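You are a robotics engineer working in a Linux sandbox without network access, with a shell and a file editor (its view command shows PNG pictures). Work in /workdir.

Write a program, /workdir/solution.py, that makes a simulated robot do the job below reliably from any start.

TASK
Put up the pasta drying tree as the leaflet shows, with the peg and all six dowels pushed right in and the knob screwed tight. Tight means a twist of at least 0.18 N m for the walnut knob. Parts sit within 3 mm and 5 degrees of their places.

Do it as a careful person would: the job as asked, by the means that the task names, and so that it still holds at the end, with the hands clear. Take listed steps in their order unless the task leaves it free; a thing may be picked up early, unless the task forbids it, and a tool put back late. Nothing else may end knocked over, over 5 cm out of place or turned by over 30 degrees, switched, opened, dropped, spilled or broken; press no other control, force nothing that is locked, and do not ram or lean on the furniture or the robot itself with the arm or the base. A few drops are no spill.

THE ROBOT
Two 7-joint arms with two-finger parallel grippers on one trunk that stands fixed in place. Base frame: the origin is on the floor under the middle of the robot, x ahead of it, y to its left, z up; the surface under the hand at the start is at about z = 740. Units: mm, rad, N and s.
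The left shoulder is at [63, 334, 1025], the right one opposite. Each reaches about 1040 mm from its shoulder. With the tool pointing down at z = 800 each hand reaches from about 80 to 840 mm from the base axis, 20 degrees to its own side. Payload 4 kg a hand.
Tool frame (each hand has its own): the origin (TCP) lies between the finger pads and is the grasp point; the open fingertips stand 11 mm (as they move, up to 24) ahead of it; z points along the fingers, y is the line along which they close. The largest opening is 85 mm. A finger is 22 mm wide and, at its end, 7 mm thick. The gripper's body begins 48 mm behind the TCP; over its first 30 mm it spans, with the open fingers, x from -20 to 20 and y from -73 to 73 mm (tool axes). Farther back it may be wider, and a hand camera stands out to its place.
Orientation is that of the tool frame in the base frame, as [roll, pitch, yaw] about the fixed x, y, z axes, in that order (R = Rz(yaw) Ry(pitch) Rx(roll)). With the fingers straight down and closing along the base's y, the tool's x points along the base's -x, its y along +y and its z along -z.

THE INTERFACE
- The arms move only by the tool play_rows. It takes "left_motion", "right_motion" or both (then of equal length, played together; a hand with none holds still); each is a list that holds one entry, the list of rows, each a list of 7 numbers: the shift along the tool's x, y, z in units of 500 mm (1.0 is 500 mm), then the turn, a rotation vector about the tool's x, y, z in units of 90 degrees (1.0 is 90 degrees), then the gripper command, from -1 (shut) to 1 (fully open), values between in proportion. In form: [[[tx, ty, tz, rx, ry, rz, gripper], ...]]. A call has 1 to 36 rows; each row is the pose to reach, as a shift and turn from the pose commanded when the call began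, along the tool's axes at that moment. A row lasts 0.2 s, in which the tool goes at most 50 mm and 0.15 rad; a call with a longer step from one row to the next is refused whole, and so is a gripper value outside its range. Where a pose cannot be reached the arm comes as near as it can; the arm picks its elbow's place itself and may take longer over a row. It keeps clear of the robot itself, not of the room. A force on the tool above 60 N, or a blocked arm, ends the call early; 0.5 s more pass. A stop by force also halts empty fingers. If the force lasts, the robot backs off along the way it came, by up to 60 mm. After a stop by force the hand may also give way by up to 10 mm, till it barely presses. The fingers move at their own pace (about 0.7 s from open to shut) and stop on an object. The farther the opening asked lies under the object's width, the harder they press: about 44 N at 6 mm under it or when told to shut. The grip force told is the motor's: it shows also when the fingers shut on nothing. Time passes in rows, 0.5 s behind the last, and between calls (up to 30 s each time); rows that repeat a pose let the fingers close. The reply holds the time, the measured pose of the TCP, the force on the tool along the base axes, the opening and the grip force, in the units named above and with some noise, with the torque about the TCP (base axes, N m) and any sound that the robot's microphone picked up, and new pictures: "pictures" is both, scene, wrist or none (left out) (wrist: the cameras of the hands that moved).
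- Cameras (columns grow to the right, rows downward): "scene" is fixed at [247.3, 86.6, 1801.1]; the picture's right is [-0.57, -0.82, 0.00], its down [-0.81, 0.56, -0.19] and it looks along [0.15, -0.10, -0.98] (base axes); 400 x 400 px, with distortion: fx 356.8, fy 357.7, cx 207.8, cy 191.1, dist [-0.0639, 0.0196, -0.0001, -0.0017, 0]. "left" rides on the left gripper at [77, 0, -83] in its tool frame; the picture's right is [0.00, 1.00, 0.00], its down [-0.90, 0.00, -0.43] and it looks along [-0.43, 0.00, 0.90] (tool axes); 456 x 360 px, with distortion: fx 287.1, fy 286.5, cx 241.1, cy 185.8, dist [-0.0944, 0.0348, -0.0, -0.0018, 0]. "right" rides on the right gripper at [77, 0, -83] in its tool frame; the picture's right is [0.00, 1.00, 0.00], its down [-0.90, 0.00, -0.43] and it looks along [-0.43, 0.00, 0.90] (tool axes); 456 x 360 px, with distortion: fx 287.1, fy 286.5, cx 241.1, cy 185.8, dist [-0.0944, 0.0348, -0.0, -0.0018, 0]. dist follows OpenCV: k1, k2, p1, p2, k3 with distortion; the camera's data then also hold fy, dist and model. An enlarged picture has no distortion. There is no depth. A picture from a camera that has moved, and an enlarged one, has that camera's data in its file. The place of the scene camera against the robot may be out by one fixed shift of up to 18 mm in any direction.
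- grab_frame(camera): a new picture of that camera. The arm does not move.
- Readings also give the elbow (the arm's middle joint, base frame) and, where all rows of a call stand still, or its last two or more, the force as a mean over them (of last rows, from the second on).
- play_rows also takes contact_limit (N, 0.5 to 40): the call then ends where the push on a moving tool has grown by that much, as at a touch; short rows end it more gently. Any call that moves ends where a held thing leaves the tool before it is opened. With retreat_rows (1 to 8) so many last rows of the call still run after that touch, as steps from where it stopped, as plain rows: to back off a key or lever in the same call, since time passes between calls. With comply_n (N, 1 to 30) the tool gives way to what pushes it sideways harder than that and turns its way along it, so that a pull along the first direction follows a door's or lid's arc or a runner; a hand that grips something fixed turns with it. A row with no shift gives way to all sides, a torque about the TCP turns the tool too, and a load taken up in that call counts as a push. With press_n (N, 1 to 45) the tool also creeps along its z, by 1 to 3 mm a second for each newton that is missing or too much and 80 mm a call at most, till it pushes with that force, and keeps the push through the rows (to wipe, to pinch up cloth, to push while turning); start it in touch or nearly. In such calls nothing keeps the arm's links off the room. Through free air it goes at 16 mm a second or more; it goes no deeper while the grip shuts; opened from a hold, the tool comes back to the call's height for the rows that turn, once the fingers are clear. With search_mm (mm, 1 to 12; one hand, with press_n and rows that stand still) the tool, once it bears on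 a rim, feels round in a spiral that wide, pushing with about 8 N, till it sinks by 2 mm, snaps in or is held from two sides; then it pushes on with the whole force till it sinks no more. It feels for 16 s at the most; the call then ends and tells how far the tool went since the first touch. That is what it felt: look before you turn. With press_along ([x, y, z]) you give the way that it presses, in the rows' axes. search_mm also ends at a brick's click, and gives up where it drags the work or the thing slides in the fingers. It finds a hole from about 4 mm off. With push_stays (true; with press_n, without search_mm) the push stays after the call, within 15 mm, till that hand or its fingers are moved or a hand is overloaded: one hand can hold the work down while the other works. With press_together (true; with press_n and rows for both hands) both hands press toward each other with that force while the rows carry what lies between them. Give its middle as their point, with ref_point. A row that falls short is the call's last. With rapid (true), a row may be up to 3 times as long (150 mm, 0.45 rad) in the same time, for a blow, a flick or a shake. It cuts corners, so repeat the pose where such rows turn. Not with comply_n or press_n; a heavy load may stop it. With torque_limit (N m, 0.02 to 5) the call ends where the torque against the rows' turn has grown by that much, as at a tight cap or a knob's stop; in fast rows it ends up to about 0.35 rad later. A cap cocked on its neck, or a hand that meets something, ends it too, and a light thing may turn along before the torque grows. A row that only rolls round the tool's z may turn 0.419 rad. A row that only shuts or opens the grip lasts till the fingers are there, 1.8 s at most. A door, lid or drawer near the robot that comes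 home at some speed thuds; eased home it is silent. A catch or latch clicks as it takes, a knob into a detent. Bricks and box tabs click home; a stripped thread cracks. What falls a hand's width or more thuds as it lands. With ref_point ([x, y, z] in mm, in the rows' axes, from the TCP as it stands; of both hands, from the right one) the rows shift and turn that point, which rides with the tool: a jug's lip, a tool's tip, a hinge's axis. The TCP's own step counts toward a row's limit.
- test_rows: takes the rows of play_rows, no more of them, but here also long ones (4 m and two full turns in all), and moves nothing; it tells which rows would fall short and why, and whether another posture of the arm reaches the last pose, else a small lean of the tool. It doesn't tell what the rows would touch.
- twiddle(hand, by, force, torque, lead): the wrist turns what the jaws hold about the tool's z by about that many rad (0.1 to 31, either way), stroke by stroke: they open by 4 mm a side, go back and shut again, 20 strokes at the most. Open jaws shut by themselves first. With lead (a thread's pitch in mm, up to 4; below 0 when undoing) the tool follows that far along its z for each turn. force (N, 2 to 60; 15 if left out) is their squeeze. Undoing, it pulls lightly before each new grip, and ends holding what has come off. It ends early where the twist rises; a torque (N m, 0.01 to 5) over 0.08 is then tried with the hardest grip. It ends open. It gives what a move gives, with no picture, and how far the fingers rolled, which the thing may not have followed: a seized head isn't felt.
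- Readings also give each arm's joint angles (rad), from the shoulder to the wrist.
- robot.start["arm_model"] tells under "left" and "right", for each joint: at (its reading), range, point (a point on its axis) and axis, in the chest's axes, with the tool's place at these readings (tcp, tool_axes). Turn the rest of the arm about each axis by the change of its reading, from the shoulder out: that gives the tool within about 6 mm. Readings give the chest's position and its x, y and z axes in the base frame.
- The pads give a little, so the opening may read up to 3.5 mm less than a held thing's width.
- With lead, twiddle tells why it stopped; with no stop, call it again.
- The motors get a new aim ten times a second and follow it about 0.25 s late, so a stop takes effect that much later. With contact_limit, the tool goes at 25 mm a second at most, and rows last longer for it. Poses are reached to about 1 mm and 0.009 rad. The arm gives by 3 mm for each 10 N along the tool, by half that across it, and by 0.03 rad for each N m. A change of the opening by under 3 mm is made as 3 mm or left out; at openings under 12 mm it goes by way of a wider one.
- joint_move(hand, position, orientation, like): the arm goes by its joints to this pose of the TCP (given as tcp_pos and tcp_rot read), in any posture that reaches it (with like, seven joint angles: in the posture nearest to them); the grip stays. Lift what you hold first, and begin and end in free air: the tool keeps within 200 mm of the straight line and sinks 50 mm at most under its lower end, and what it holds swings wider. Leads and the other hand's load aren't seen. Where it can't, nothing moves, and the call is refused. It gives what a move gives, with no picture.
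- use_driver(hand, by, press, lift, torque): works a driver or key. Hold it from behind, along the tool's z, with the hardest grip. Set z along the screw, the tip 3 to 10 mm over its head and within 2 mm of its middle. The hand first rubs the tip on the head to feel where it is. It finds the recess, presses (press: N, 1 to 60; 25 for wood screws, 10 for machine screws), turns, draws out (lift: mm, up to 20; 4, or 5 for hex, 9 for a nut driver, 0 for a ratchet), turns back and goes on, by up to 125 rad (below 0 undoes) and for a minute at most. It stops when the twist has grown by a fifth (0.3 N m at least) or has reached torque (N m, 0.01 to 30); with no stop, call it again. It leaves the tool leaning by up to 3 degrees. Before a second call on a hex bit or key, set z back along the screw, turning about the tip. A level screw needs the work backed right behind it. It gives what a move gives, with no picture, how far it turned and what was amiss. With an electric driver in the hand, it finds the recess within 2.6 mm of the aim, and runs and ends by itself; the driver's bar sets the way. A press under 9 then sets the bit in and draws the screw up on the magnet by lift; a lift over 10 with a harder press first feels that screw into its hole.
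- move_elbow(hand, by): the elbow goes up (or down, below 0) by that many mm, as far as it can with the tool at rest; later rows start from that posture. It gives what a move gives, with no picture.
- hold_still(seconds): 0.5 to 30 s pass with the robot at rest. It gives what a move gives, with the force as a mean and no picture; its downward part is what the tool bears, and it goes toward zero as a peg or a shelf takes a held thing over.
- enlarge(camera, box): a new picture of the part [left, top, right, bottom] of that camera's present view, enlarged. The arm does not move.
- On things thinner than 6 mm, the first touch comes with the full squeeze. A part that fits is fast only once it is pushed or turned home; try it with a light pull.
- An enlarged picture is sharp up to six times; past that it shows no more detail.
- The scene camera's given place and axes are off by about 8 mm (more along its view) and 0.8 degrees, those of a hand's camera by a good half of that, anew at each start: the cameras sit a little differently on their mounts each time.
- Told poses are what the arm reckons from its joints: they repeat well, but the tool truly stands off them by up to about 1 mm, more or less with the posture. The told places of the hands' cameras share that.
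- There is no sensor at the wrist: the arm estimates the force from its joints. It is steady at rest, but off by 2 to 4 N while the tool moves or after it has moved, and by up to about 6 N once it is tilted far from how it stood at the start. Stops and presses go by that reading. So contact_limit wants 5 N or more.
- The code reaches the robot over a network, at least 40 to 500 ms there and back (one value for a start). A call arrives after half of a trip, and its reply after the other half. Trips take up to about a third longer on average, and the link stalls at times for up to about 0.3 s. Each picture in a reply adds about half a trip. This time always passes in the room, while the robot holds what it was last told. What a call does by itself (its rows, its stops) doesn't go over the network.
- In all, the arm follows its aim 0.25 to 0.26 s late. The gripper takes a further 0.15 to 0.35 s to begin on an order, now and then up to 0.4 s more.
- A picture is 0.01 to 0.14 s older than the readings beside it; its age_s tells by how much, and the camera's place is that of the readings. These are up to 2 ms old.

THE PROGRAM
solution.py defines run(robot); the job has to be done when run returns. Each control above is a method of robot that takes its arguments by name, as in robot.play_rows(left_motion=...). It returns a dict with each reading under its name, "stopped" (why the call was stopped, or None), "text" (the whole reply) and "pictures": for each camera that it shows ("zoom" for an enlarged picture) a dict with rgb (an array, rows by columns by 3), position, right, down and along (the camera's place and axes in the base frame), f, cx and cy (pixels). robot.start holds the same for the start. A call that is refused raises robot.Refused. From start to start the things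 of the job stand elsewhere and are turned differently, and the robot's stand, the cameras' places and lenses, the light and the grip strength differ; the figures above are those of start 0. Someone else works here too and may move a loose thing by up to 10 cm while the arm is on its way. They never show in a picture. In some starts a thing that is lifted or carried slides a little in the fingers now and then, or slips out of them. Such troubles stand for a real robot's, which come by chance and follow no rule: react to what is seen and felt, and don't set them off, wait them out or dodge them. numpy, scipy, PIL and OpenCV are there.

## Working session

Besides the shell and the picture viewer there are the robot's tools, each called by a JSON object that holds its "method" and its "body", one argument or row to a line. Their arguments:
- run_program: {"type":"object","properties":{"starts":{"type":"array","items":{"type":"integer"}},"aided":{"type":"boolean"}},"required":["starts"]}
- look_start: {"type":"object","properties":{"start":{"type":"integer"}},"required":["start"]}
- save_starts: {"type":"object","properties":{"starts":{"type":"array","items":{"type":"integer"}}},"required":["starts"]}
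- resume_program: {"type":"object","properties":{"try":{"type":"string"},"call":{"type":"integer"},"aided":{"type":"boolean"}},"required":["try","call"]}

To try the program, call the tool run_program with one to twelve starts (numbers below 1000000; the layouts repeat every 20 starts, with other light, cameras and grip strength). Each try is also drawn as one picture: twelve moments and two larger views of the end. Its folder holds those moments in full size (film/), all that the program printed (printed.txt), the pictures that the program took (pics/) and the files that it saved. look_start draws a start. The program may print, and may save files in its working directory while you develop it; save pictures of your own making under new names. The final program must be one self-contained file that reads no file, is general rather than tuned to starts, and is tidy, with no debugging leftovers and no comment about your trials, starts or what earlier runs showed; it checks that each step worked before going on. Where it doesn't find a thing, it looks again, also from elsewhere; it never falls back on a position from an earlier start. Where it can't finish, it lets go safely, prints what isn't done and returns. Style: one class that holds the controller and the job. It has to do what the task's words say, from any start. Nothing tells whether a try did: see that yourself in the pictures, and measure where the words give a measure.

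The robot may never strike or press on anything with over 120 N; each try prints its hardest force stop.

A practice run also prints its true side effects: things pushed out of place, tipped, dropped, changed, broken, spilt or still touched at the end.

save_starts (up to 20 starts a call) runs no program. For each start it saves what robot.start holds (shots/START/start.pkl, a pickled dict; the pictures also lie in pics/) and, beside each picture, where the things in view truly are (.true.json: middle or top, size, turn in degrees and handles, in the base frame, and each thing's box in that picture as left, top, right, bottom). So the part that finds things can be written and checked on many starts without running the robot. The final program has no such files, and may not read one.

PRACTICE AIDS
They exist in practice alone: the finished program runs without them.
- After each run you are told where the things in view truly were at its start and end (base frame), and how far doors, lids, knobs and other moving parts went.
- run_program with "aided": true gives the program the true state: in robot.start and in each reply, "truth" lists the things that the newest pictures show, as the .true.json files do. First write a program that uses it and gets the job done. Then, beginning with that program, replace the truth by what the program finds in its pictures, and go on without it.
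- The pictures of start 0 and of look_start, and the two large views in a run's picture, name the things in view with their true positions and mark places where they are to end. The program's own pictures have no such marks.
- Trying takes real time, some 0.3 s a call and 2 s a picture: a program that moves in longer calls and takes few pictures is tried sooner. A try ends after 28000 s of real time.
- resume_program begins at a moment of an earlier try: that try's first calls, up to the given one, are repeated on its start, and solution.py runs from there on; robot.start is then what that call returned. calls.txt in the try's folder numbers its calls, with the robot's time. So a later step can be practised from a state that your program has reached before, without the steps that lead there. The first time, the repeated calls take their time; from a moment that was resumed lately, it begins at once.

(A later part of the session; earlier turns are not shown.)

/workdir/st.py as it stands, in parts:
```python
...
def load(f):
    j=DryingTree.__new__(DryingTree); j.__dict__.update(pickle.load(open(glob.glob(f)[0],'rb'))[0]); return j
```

```bash
cd /workdir && for d in runs/007_* runs/011_* runs/019_*; do echo $d $(ls -l --time-style=full-iso $d | awk 'NR>1{print $7}' | sort | sed -n '1p;$p') $(wc -l < $d/calls.txt); done; head -20 runs/019_start7/calls.txt; tail -5 runs/019_start7/calls.txt; ls -l --time-style=full-iso runs/019_start7 runs/007_start3 | head -60
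```

```text
runs/007_start13 00:00:00.000000000 00:56:01.238880331 33
runs/007_start16 00:00:00.000000000 00:56:00.158880297 30
runs/007_start3 00:00:00.000000000 00:55:58.502880246 33
runs/007_start6 00:00:00.000000000 00:55:57.594880218 33
runs/011_start7 00:00:00.000000000 01:34:16.110951285 191
runs/019_start7 00:00:00.000000000 03:30:05.983166168 578
1 1.2 s play_rows
2 3.0 s play_rows
3 11.5 s joint_move
4 13.5 s joint_move
5 14.6 s hold_still
6 14.7 s enlarge
7 19.1 s joint_move
8 20.6 s joint_move
9 21.8 s hold_still
10 21.9 s enlarge
11 25.2 s joint_move
12 26.4 s hold_still
13 26.5 s enlarge
14 30.1 s joint_move
15 31.2 s hold_still
16 31.3 s enlarge
17 35.9 s joint_move
18 37.1 s hold_still
19 37.2 s enlarge
20 47.2 s joint_move
574 1667.7 s enlarge
575 1674.9 s joint_move
576 1676.6 s joint_move
577 1677.7 s hold_still
578 1677.8 s enlarge
runs/007_start3:
total 6312
-rw-r--r-- 1 agent agent     645 1970-01-01 00:00:00.000000000 +0000 calls.txt
-rw-r--r-- 1 agent agent 5443830 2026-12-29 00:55:53.830931273 +0000 data.pkl
drwxr-xr-x 2 agent agent    4096 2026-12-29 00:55:58.502880246 +0000 film
-rw-r--r-- 1 agent agent  992828 1970-01-01 00:00:00.000000000 +0000 film.png
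drwxr-xr-x 2 agent agent    4096 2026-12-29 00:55:53.808833801 +0000 pics
-rw-r--r-- 1 agent agent       0 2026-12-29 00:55:12.667216483 +0000 printed.txt
-rw-r--r-- 1 agent agent    7304 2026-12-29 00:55:12.207819606 +0000 solution.py

runs/019_start7:
total 3732
-rw-r--r-- 1 agent agent   12849 1970-01-01 00:00:00.000000000 +0000 calls.txt
drwxr-xr-x 2 agent agent    4096 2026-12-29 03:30:05.983166168 +0000 film
-rw-r--r-- 1 agent agent 1075687 1970-01-01 00:00:00.000000000 +0000 film.png
-rw-r--r-- 1 agent agent   29044 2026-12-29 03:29:01.680141198 +0000 log.txt
-rw-r--r-- 1 agent agent  115947 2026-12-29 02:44:28.879560118 +0000 o204.jpg
-rw-r--r-- 1 agent agent   90383 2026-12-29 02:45:36.198076863 +0000 o212.jpg
-rw-r--r-- 1 agent agent   92419 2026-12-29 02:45:54.438755372 +0000 o216.jpg
-rw-r--r-- 1 agent agent   98810 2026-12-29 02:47:22.239904385 +0000 o224.jpg
-rw-r--r-- 1 agent agent   99356 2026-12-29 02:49:08.628504977 +0000 o239.jpg
-rw-r--r-- 1 agent agent  100859 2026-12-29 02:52:15.963854322 +0000 o255.jpg
-rw-r--r-- 1 agent agent  115532 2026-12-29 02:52:33.673117375 +0000 o262.jpg
-rw-r--r-- 1 agent agent   93687 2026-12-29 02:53:35.150037704 +0000 o270.jpg
-rw-r--r-- 1 agent agent   94358 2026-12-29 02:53:54.203099019 +0000 o274.jpg
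-rw-r--r-- 1 agent agent  101116 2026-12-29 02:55:12.994400457 +0000 o284.jpg
-rw-r--r-- 1 agent agent  100971 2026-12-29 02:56:59.848199361 +0000 o298.jpg
-rw-r--r-- 1 agent agent  113997 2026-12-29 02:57:21.655700603 +0000 o305.jpg
-rw-r--r-- 1 agent agent   92945 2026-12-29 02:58:20.204183086 +0000 o313.jpg
-rw-r--r-- 1 agent agent   95109 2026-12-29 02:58:42.779876628 +0000 o317.jpg
-rw-r--r-- 1 agent agent   99917 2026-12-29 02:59:46.469076521 +0000 o324.jpg
-rw-r--r-- 1 agent agent  103062 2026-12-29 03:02:09.121107313 +0000 o338.jpg
-rw-r--r-- 1 agent agent  115016 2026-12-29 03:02:35.988132043 +0000 o345.jpg
-rw-r--r-- 1 agent agent   90902 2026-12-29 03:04:23.516037025 +0000 o356.jpg
-rw-r--r-- 1 agent agent   93582 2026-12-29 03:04:45.444243787 +0000 o360.jpg
-rw-r--r-- 1 agent agent   98956 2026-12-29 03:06:07.716936843 +0000 o370.jpg
-rw-r--r-- 1 agent agent  102428 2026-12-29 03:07:42.458050525 +0000 o383.jpg
drwxr-xr-x 2 agent agent    4096 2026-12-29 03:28:50.661962362 +0000 pics
-rw-r--r-- 1 agent agent     391 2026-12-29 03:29:01.680141198 +0000 printed.txt
-rw-r--r-- 1 agent agent  131061 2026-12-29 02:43:56.335367145 +0000 solution.py
-rw-r--r-- 1 agent agent   77174 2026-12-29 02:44:19.283081243 +0000 state_199_fit_dowel.pkl
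-rw-r--r-- 1 agent agent   77283 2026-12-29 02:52:27.910714463 +0000 state_258_fit_dowel.pkl
-rw-r--r-- 1 agent agent   77291 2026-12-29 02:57:15.583728410 +0000 state_301_fit_dowel.pkl
-rw-r--r-- 1 agent agent   77285 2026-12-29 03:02:29.125993810 +0000 state_341_fit_dowel.pkl
-rw-r--r-- 1 agent agent   77316 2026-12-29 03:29:01.680141198 +0000 state_578_end.pkl
```

View /workdir/runs/019_start7/film.png

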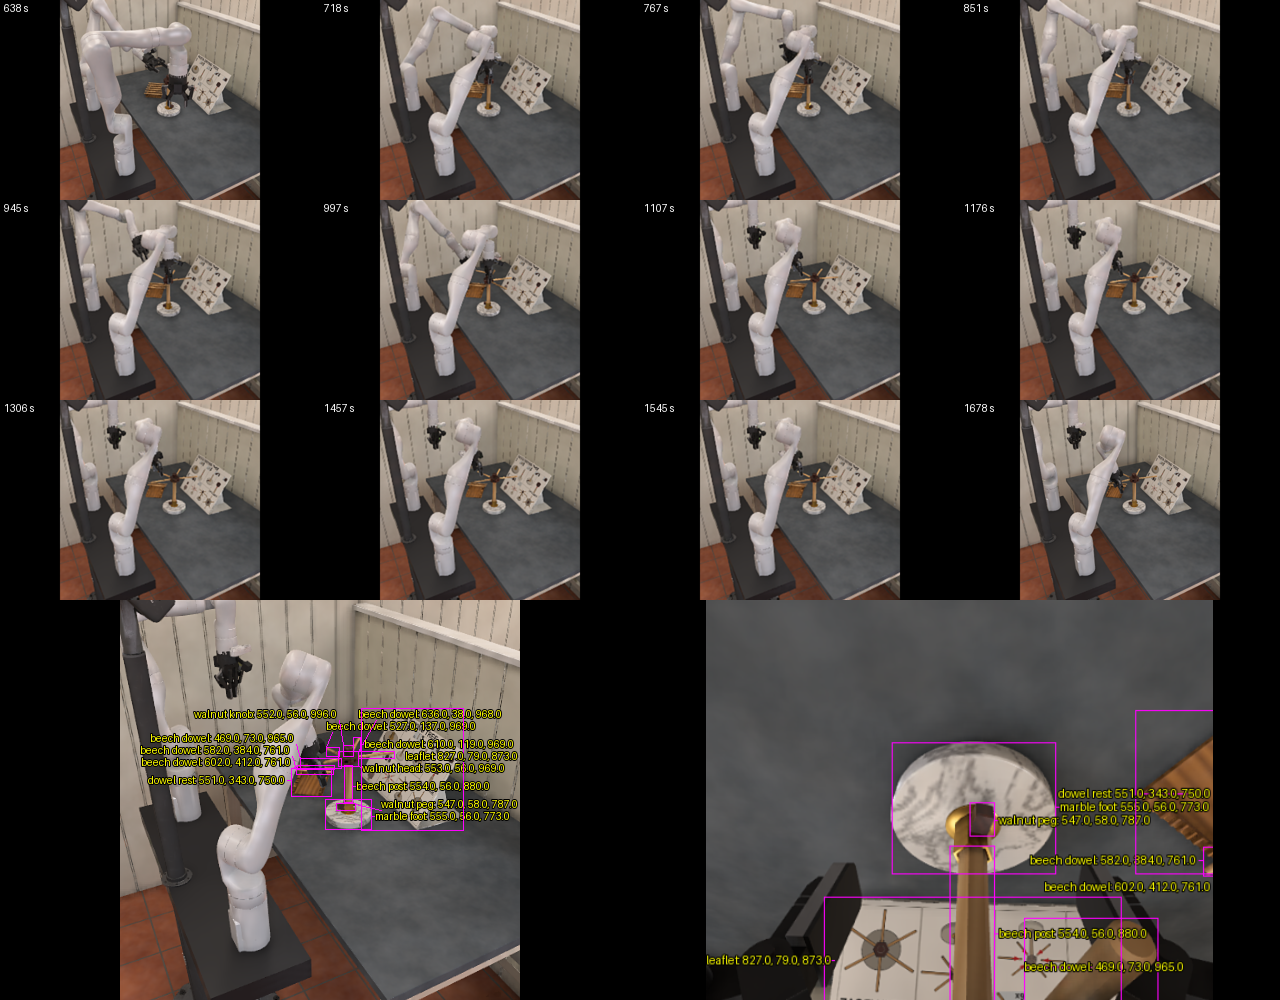

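```bash
cd /workdir && grep -n "squeeze\|press_together\|TOUCH\|depth" runs/019_start7/log.txt | head -75 | sed "s/{'press_n.*//; s/{'contact.*//" | cut -c1-150; grep -n "squeeze\|press_together" runs/01[5-8]_start7/log.txt | sed "s/{'press_n.*//" | cut -c1-170 | head -70
```

```text
38:  #226 l play [474.9, 172.7, 982.9] F[0.6, 2.8, -0.2] T[-0.33, 0.24, 0.13] op 10.0/39 
39:  depth dowel 3 8.3
40:  > squeeze_in(.., 8.318129137686824, 12, 23.220000000000002) #226
41:    #227 l play [476.5, 172.7, 982.4] F[-3.3, 14.5, 1.7] T[-0.53, 0.07, 0.22] op 10.0/38 
42:    squeeze 12 span 128.1 R [509.9  49.  983.1] FR [ 2.7 -9.1  1.5]
43:    #228 l play [477.1, 172.9, 982.4] F[-4.4, 17.2, 1.9] T[-0.56, 0.02, 0.18] op 10.0/39 
44:    squeeze 15 span 128.2 R [510.5  49.1 983.1] FR [  3.6 -11.3   2.2]
45:    #229 l play [477.4, 172.6, 982.4] F[-5.0, 20.7, 0.9] T[-0.49, 0.07, 0.24] op 10.0/38 
46:    squeeze 18 span 128.1 R [511.2  49.  983. ] FR [  3.1 -14.8   2.1]
47:    #230 l play [478.0, 170.3, 981.9] F[-5.9, 22.3, 1.2] T[-0.3, 0.15, 0.06] op 10.0/38 
48:    squeeze 21 span 125.0 R [510.9  49.7 983.1] FR [  3.9 -17.3   2.1]
49:    #231 l play [478.2, 170.4, 981.8] F[-5.6, 22.3, 1.0] T[-0.3, 0.13, 0.09] op 10.0/39 
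50:    squeeze 21 span 124.4 R [511.1  50.4 983.1] FR [  3.5 -18.6   3. ]
51:    #232 l play [479.2, 167.8, 981.5] F[-5.8, 22.2, 0.6] T[-0.33, 0.12, 0.09] op 10.0/39 
52:    squeeze 23 span 120.1 R [510.7  51.9 983.1] FR [  3.7 -21.7   3.5]
53:    #233 l play [479.3, 166.6, 981.2] F[-5.9, 22.1, 0.0] T[-0.39, 0.11, -0.02] op 10.0/39 
54:    squeeze 23 span 118.4 R [510.7  52.4 983.1] FR [  4.3 -22.1   3.7]
55:    #234 l play [479.5, 165.4, 981.4] F[-5.4, 21.8, -1.1] T[-0.3, 0.23, -0.06] op 10.0/38 
56:    squeeze 23 span 116.6 R [510.2  52.9 983. ] FR [  4.6 -21.9   3.8]
57:    #235 l play [476.2, 166.4, 981.9] F[1.2, -0.8, -3.5] T[-0.11, -0.02, -0.01] op 10.0/39 
58:    squeeze 1 span 116.9 R [506.9  53.6 983.3] FR [ 1.6 -2.6  1.3]
64:  depth dowel 3 17.8
68:    #244 l play [463.6, 218.2, 984.8] F[0.2, 2.1, -0.9] T[-0.35, 0.29, 0.22] op 0.0/29 
70:    depth dowel 3 17.8
71:    > squeeze_in(.., 17.80458135214485, 21, 42) #245
72:      #246 l play [464.6, 215.6, 983.4] F[-5.1, 20.6, -0.4] T[-0.02, 0.34, 0.19] op 0.0/29 
73:      squeeze 21 span 169.4 R [510.4  52.5 983.1] FR [  3.1 -19.3   2.5]
74:      #247 l play [465.4, 215.9, 982.7] F[-6.1, 23.7, 0.1] T[-0.01, 0.36, 0.13] op 0.0/29 
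75:      squeeze 24 span 169.4 R [510.7  52.7 983.1] FR [  4.  -22.7   2.1]
76:      #248 l play [464.4, 217.0, 985.1] F[1.6, 0.5, -1.7] T[-0.16, 0.21, 0.17] op 0.0/32 
77:      squeeze 1 span 171.2 R [508.4  51.6 983. ] FR [ 2.7 -0.7  0.2]
83:  depth dowel 3 19.5
118:  #286 l play [474.4, 173.5, 982.0] F[0.3, 1.4, -0.9] T[-0.37, 0.1, 0.16] op 10.0/39 
119:  depth dowel 2 8.0
120:  > squeeze_in(.., 7.971123675647988, 12, 23.220000000000002) #286
121:    #287 l play [475.7, 172.2, 981.9] F[-2.8, 13.0, 0.9] T[-0.4, 0.06, 0.1] op 10.0/38 
122:    squeeze 12 span 126.6 R [510.   50.3 982.7] FR [ 2.8 -9.9  2.3]
123:    #288 l play [475.7, 172.2, 981.8] F[-2.8, 12.8, 0.8] T[-0.36, 0.04, 0.11] op 10.0/38 
124:    squeeze 12 span 126.6 R [510.   50.3 982.7] FR [ 2.7 -9.8  2.4]
125:    #289 l play [476.6, 168.1, 981.8] F[-3.4, 13.8, -0.4] T[-0.28, 0.07, 0.16] op 10.0/39 
126:    squeeze 15 span 120.6 R [509.6  52.1 982.9] FR [  3.6 -13.    3. ]
127:    #290 l play [477.0, 166.7, 982.1] F[-2.5, 14.4, -1.4] T[-0.37, 0.19, 0.14] op 10.0/39 
128:    squeeze 15 span 118.0 R [509.8  53.4 982.9] FR [  3.3 -14.7   3.9]
129:    #291 l play [477.0, 166.7, 982.1] F[-2.5, 14.4, -1.3] T[-0.37, 0.19, 0.13] op 10.0/39 
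130:    squeeze 15 span 117.9 R [509.8  53.5 982.9] FR [  3.3 -14.7   3.9]
131:    #292 l play [477.9, 164.5, 981.6] F[-4.0, 16.8, -0.2] T[-0.46, 0.26, 0.12] op 10.0/39 
132:    squeeze 18 span 115.1 R [509.8  53.9 982.9] FR [  3.8 -18.1   4.2]
133:    #293 l play [478.3, 164.5, 981.7] F[-4.8, 19.4, 0.2] T[-0.51, 0.26, 0.11] op 10.0/39 
134:    squeeze 21 span 115.0 R [510.1  54.  982.9] FR [  3.9 -20.4   4.6]
135:    #294 l play [475.7, 165.7, 981.8] F[0.3, -0.1, -3.0] T[-0.24, 0.06, 0.15] op 10.0/39 
136:    squeeze 1 span 115.5 R [507.1  54.6 982.9] FR [ 2.4 -3.2  2.4]
142:  depth dowel 2 19.2
172:  #326 l play [473.0, 173.3, 982.6] F[1.7, 2.5, -1.3] T[-0.52, 0.24, 0.22] op 10.0/38 
173:  depth dowel 4 7.4
174:  > squeeze_in(.., 7.370670470978695, 12, 23.099999999999998) #326
175:    #327 l play [474.4, 173.3, 982.7] F[-2.8, 13.5, 1.2] T[-0.45, 0.16, 0.14] op 10.0/39 
176:    squeeze 12 span 127.7 R [509.8  50.6 983.4] FR [  3.7 -10.    2.4]
177:    #328 l play [474.9, 173.1, 982.9] F[-4.3, 17.2, 1.9] T[-0.39, 0.07, 0.08] op 10.0/38 
178:    squeeze 15 span 127.5 R [510.7  50.7 983.7] FR [  3.8 -11.4   3.1]
179:    #329 l play [475.7, 171.2, 982.5] F[-4.5, 19.0, 1.4] T[-0.42, 0.14, 0.08] op 10.0/39 
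180:    squeeze 18 span 124.1 R [510.6  52.1 983.8] FR [  3.8 -16.4   2.4]
181:    #330 l play [475.8, 170.8, 982.5] F[-4.0, 19.2, 1.7] T[-0.4, 0.16, 0.15] op 10.0/39 
182:    squeeze 18 span 123.8 R [510.9  52.1 983.8] FR [  2.9 -16.5   2.5]
183:    #331 l play [476.8, 166.9, 982.2] F[-3.8, 18.0, -0.4] T[-0.18, 0.31, 0.19] op 10.0/39 
184:    squeeze 21 span 117.9 R [510.5  53.9 983.7] FR [  3.9 -18.7   2.4]
185:    #332 l play [477.6, 164.6, 982.3] F[-5.1, 18.9, 0.4] T[-0.22, 0.2, 0.13] op 10.0/39 
186:    squeeze 21 span 114.5 R [510.2  54.8 983.5] FR [  5.  -21.2   2.8]
187:    #333 l play [477.7, 164.8, 982.2] F[-5.5, 21.2, 0.4] T[-0.25, 0.2, 0.12] op 10.0/38 
188:    squeeze 23 span 114.5 R [510.3  55.  983.5] FR [  5.  -23.8   3. ]
189:    #334 l play [474.6, 165.5, 982.2] F[1.6, -1.2, -1.4] T[-0.14, 0.13, 0.09] op 10.0/38 
190:    squeeze 1 span 114.5 R [506.6  55.6 983.6] FR [ 1.4 -2.4  1. ]
196:  depth dowel 4 19.3
231:  #372 l play [475.2, 175.9, 981.3] F[0.8, 2.2, -1.5] T[-0.29, 0.03, 0.14] op 10.0/39 
232:  depth dowel 1 7.5
233:  > squeeze_in(.., 7.458145677271062, 12, 23.16) #372
runs/017_start7/log.txt:3:#223 l play [474.9, 172.0, 981.4] F[-0.3, 8.6, 2.3] T[-0.31, 0.39, -0.13] op 10.0/38 
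runs/017_start7/log.txt:6:#224 l play [475.8, 171.6, 981.5] F[-1.8, 13.1, 3.0] T[-0.29, 0.47, -0.25] op 10.0/39 
runs/017_start7/log.txt:9:#225 l play [475.9, 171.6, 981.5] F[-1.7, 13.0, 2.8] T[-0.29, 0.47, -0.24] op 10.0/39 
runs/017_start7/log.txt:12:#226 l play [477.9, 164.4, 981.4] F[-1.5, 12.9, 0.4] T[-0.24, 0.39, -0.05] op 10.0/39 
runs/017_start7/log.txt:15:#227 l play [478.4, 162.9, 981.3] F[-2.5, 15.3, 1.0] T[-0.27, 0.49, -0.07] op 10.0/39 
runs/017_start7/log.txt:18:#228 l play [479.0, 161.6, 981.4] F[-4.5, 18.7, 2.4] T[-0.22, 0.35, -0.03] op 10.0/39 
runs/017_start7/log.txt:21:#229 l play [479.2, 161.3, 981.4] F[-4.9, 19.3, 3.8] T[-0.29, 0.31, -0.06] op 10.0/38 
runs/017_start7/log.txt:24:#230 l play [479.5, 150.7, 983.1] F[0.3, 0.1, -1.9] T[-0.02, 0.11, 0.2] op 10.0/39 
runs/017_start7/log.txt:27:#231 l play [483.9, 149.0, 982.7] F[-8.0, 25.3, 0.2] T[-1.03, 0.06, -0.36] op 10.0/39 
runs/017_start7/log.txt:30:#232 l play [484.6, 148.9, 982.5] F[-9.3, 29.3, 0.5] T[-1.09, -0.05, -0.4] op 10.0/39 
runs/017_start7/log.txt:33:#233 l play [481.0, 149.1, 982.8] F[-1.3, 0.8, -0.4] T[-0.51, 0.05, -0.05] op 10.0/38 
```

```bash
cd /workdir && grep "fit #.*dowel\|line_up\|seen" runs/016_start7/log.txt | head -8 | cut -c1-200; echo; grep "fit #.*dowel\|line_up\|seen" runs/019_start7/log.txt | head -30 | cut -c1-260; cat runs/018_start7/log.txt | cut -c1-200 | head -30; python3 - <<'E'
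import json,glob
f=sorted(glob.glob('shots/7/pics/*true.json'))
print(f)
for t in json.load(open(f[0])): print(t)
E
```

```text
  seen #194 {'rest': [553.0, 340.0, 750.0]}
  seen #194 {'dowel 1': [523.0, 297.0, 761.0], 'dowel 2': [542.0, 325.0, 761.0], 'dowel 3': [562.0, 353.0, 761.0], 'dowel 4': [504.0, 269.0, 761.0], 'dowel 5': [603.0, 408.0, 761.0], 'dowel 6': [584.0
  fit #208 dowel 1 True score 0.97 at [521.  301.1 761. ] moved [118.7 -85.3  -0. ] rot [   0.   -0. -180.]
  fit #212 dowel 1 True score 0.89 at [521.3 301.1 761. ] moved [ 0.2 -0.1  0. ] rot [-0.  -0.   0.1]
> line_up(left, dowel 1, 8) #214
  fit #220 dowel 1 True score 0.84 at [477.9 157.  968.8] moved [-0.4 -0.3 -0.5] rot [ 0.3  0.1 -0.3]

    seen #195 {'dowel 1': [563.0, 353.0, 761.0], 'dowel 2': [525.0, 297.0, 761.0], 'dowel 3': [502.0, 270.0, 761.0], 'dowel 4': [543.0, 325.0, 761.0], 'dowel 5': [604.0, 408.0, 761.0], 'dowel 6': [584.0, 380.0, 761.0], 'rest': [553.0, 340.0, 750.0]}
    seen #198 {}
  > line_up(left, dowel 3, 8) #208
      fit #212 dowel 3 True score 0.94 at [501.2 273.7 760.9] moved [119.7 -85.6  -0. ] rot [   0.    -0.  -179.9]
      fit #216 dowel 3 True score 0.84 at [501.2 273.6 761. ] moved [ 0.  -0.2  0.1] rot [-0.  -0.   0.1]
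    fit #224 dowel 3 True score 0.85 at [480.4 157.  969.6] moved [ 0.2 -0.8 -1.4] rot [ 0.9  0.2 -0.3]
  fit #239 dowel 3 True score 0.89 at [484.7 135.7 969.3] moved [-0.5  1.1  0. ] rot [0.  0.  0.2]
  fit #255 dowel 3 True score 0.89 at [486.  132.8 969.3] moved [-0.1 -1.8 -0.1] rot [-0.1 -0.   0.6]
  > line_up(left, dowel 2, 8) #266
      fit #270 dowel 2 True score 0.95 at [521.3 301.2 760.9] moved [-3.6  4.7 -0.2] rot [0.  0.  0.1]
      fit #274 dowel 2 True score 0.85 at [521.1 300.9 761. ] moved [-0.1 -0.2  0.1] rot [-0. -0.  0.]
    fit #284 dowel 2 True score 0.87 at [479.3 159.3 968.6] moved [ 0.4 -0.4 -0.7] rot [0.6 0.2 0. ]
  fit #298 dowel 2 True score 0.90 at [483.7 135.5 968.9] moved [ 0.  -0.2  0. ] rot [ 0.  0. -0.]
  > line_up(left, dowel 4, 8) #309
      fit #313 dowel 4 True score 0.95 at [541.6 328.7 760.9] moved [-1.7  3.8 -0.1] rot [0.  0.  0.2]
      fit #317 dowel 4 True score 0.86 at [541.2 328.4 761. ] moved [-0.4 -0.3  0. ] rot [ 0.  0. -0.]
    fit #324 dowel 4 True score 0.83 at [478.9 161.1 969.6] moved [-0.1  0.1  0. ] rot [-0.  -0.  -0.1]
  fit #338 dowel 4 True score 0.89 at [483.4 136.2 969.3] moved [ 0.1 -0.3  0.1] rot [ 0.1  0.  -0.1]
  > line_up(left, dowel 1, 8) #349
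      fit #356 dowel 1 True score 0.96 at [561.5 355.9 760.9] moved [-1.4  3.3 -0.2] rot [0.  0.  0.1]
      fit #360 dowel 1 True score 0.86 at [561.3 356.2 760.8] moved [-0.1  0.3 -0.1] rot [0.  0.  0.1]
    fit #370 dowel 1 True score 0.83 at [479.6 162.8 969.4] moved [-0.6  0.1  0.7] rot [-0.1 -0.  -0.4]
  fit #383 dowel 1 True score 0.85 at [483.  145.1 968.2] moved [-2.9  9.7 -0.3] rot [-0.2 -0.1  0.1]
  !! the foot is not to be seen
Mishap: the foot is not to be seen
  !! the foot is not to be seen
Mishap: the foot is not to be seen
  !! the foot is not to be seen
Mishap: the foot is not to be seen
> search(left, dowel 1) #191
  #192 l play [290.3, 420.0, 1130.1] F[2.3, -1.2, -0.6] T[0.26, 0.22, 0.08] op 85.2/0 
  > travel(left, [ 390.  250. 1110.]) #192
  seen #195 {}
  seen #195 {'dowel 1': [568.0, 361.0, 745.0], 'dowel 2': [527.0, 303.0, 745.0], 'dowel 3': [548.0, 332.0, 745.0], 'dowel 4': [504.0, 276.0, 745.0]}
> travel(left, [ 290.  420. 1130.]) #195
> fit_dowel(dowel 4) #196
  > present_face() #196
    #197 r play [290.1, -439.7, 1130.0] F[1.8, 0.3, 1.2] T[0.01, 0.07, 0.13] op 84.8/0 
    > travel(right, [ 507.    48.7 1028. ]) #197
    fit #201 head True score 0.81 at [508.2  49.6 969.4] moved [ 1.1  0.9 -0.1] rot [0.1 0.  0.3]
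    > hold_tree(right, [508.2  49.6 983. ], 67) #201
      #202 r play [508.0, 49.6, 1017.9] F[0.9, -0.8, 2.4] T[0.06, 0.05, 0.08] op 84.8/0 
      #203 r play [508.8, 49.1, 982.6] F[1.1, -0.7, 2.5] T[-0.09, -0.06, 0.14] op 84.8/0 {'contact_limit': 8.0}
      #204 r play [508.7, 49.2, 983.1] F[1.2, -0.4, 2.9] T[-0.12, -0.05, 0.15] op 66.8/39 
    #205 r play [508.0, 49.6, 983.1] F[0.7, -0.4, 1.0] T[0.1, 0.12, 0.07] op 66.8/38 
  > line_up(left, dowel 4, 8) #205
    > pick(left, dowel 4, ..) #205
      !! there is no way to grip the dowel 4
    !! there is no way to grip the dowel 4
  !! there is no way to grip the dowel 4
Mishap: there is no way to grip the dowel 4
> free_hands() #205
  #206 r play [508.1, 49.5, 983.1] F[1.1, -0.9, 1.2] T[0.05, 0.05, 0.05] op 82.8/0 
  #207 r play [508.5, 49.5, 1027.9] F[1.3, 0.0, 0.4] T[-0.09, 0.02, -0.05] op 82.8/0 {'contact_limit': 25.0}
  > travel(left, [ 290.  420. 1130.]) #207
  > travel(right, [ 290. -440. 1130.]) #207
> find_tree() #209
  #210 r play [290.1, -440.3, 1130.2] F[3.0, 0.4, 1.4] T[0.24, 0.06, 0.08] op 82.8/0 
  > travel(right, [ 500.  -20. 1110.]) #210
['shots/7/pics/000_left.true.json', 'shots/7/pics/000_right.true.json', 'shots/7/pics/000_scene.true.json']
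time_s
things
```

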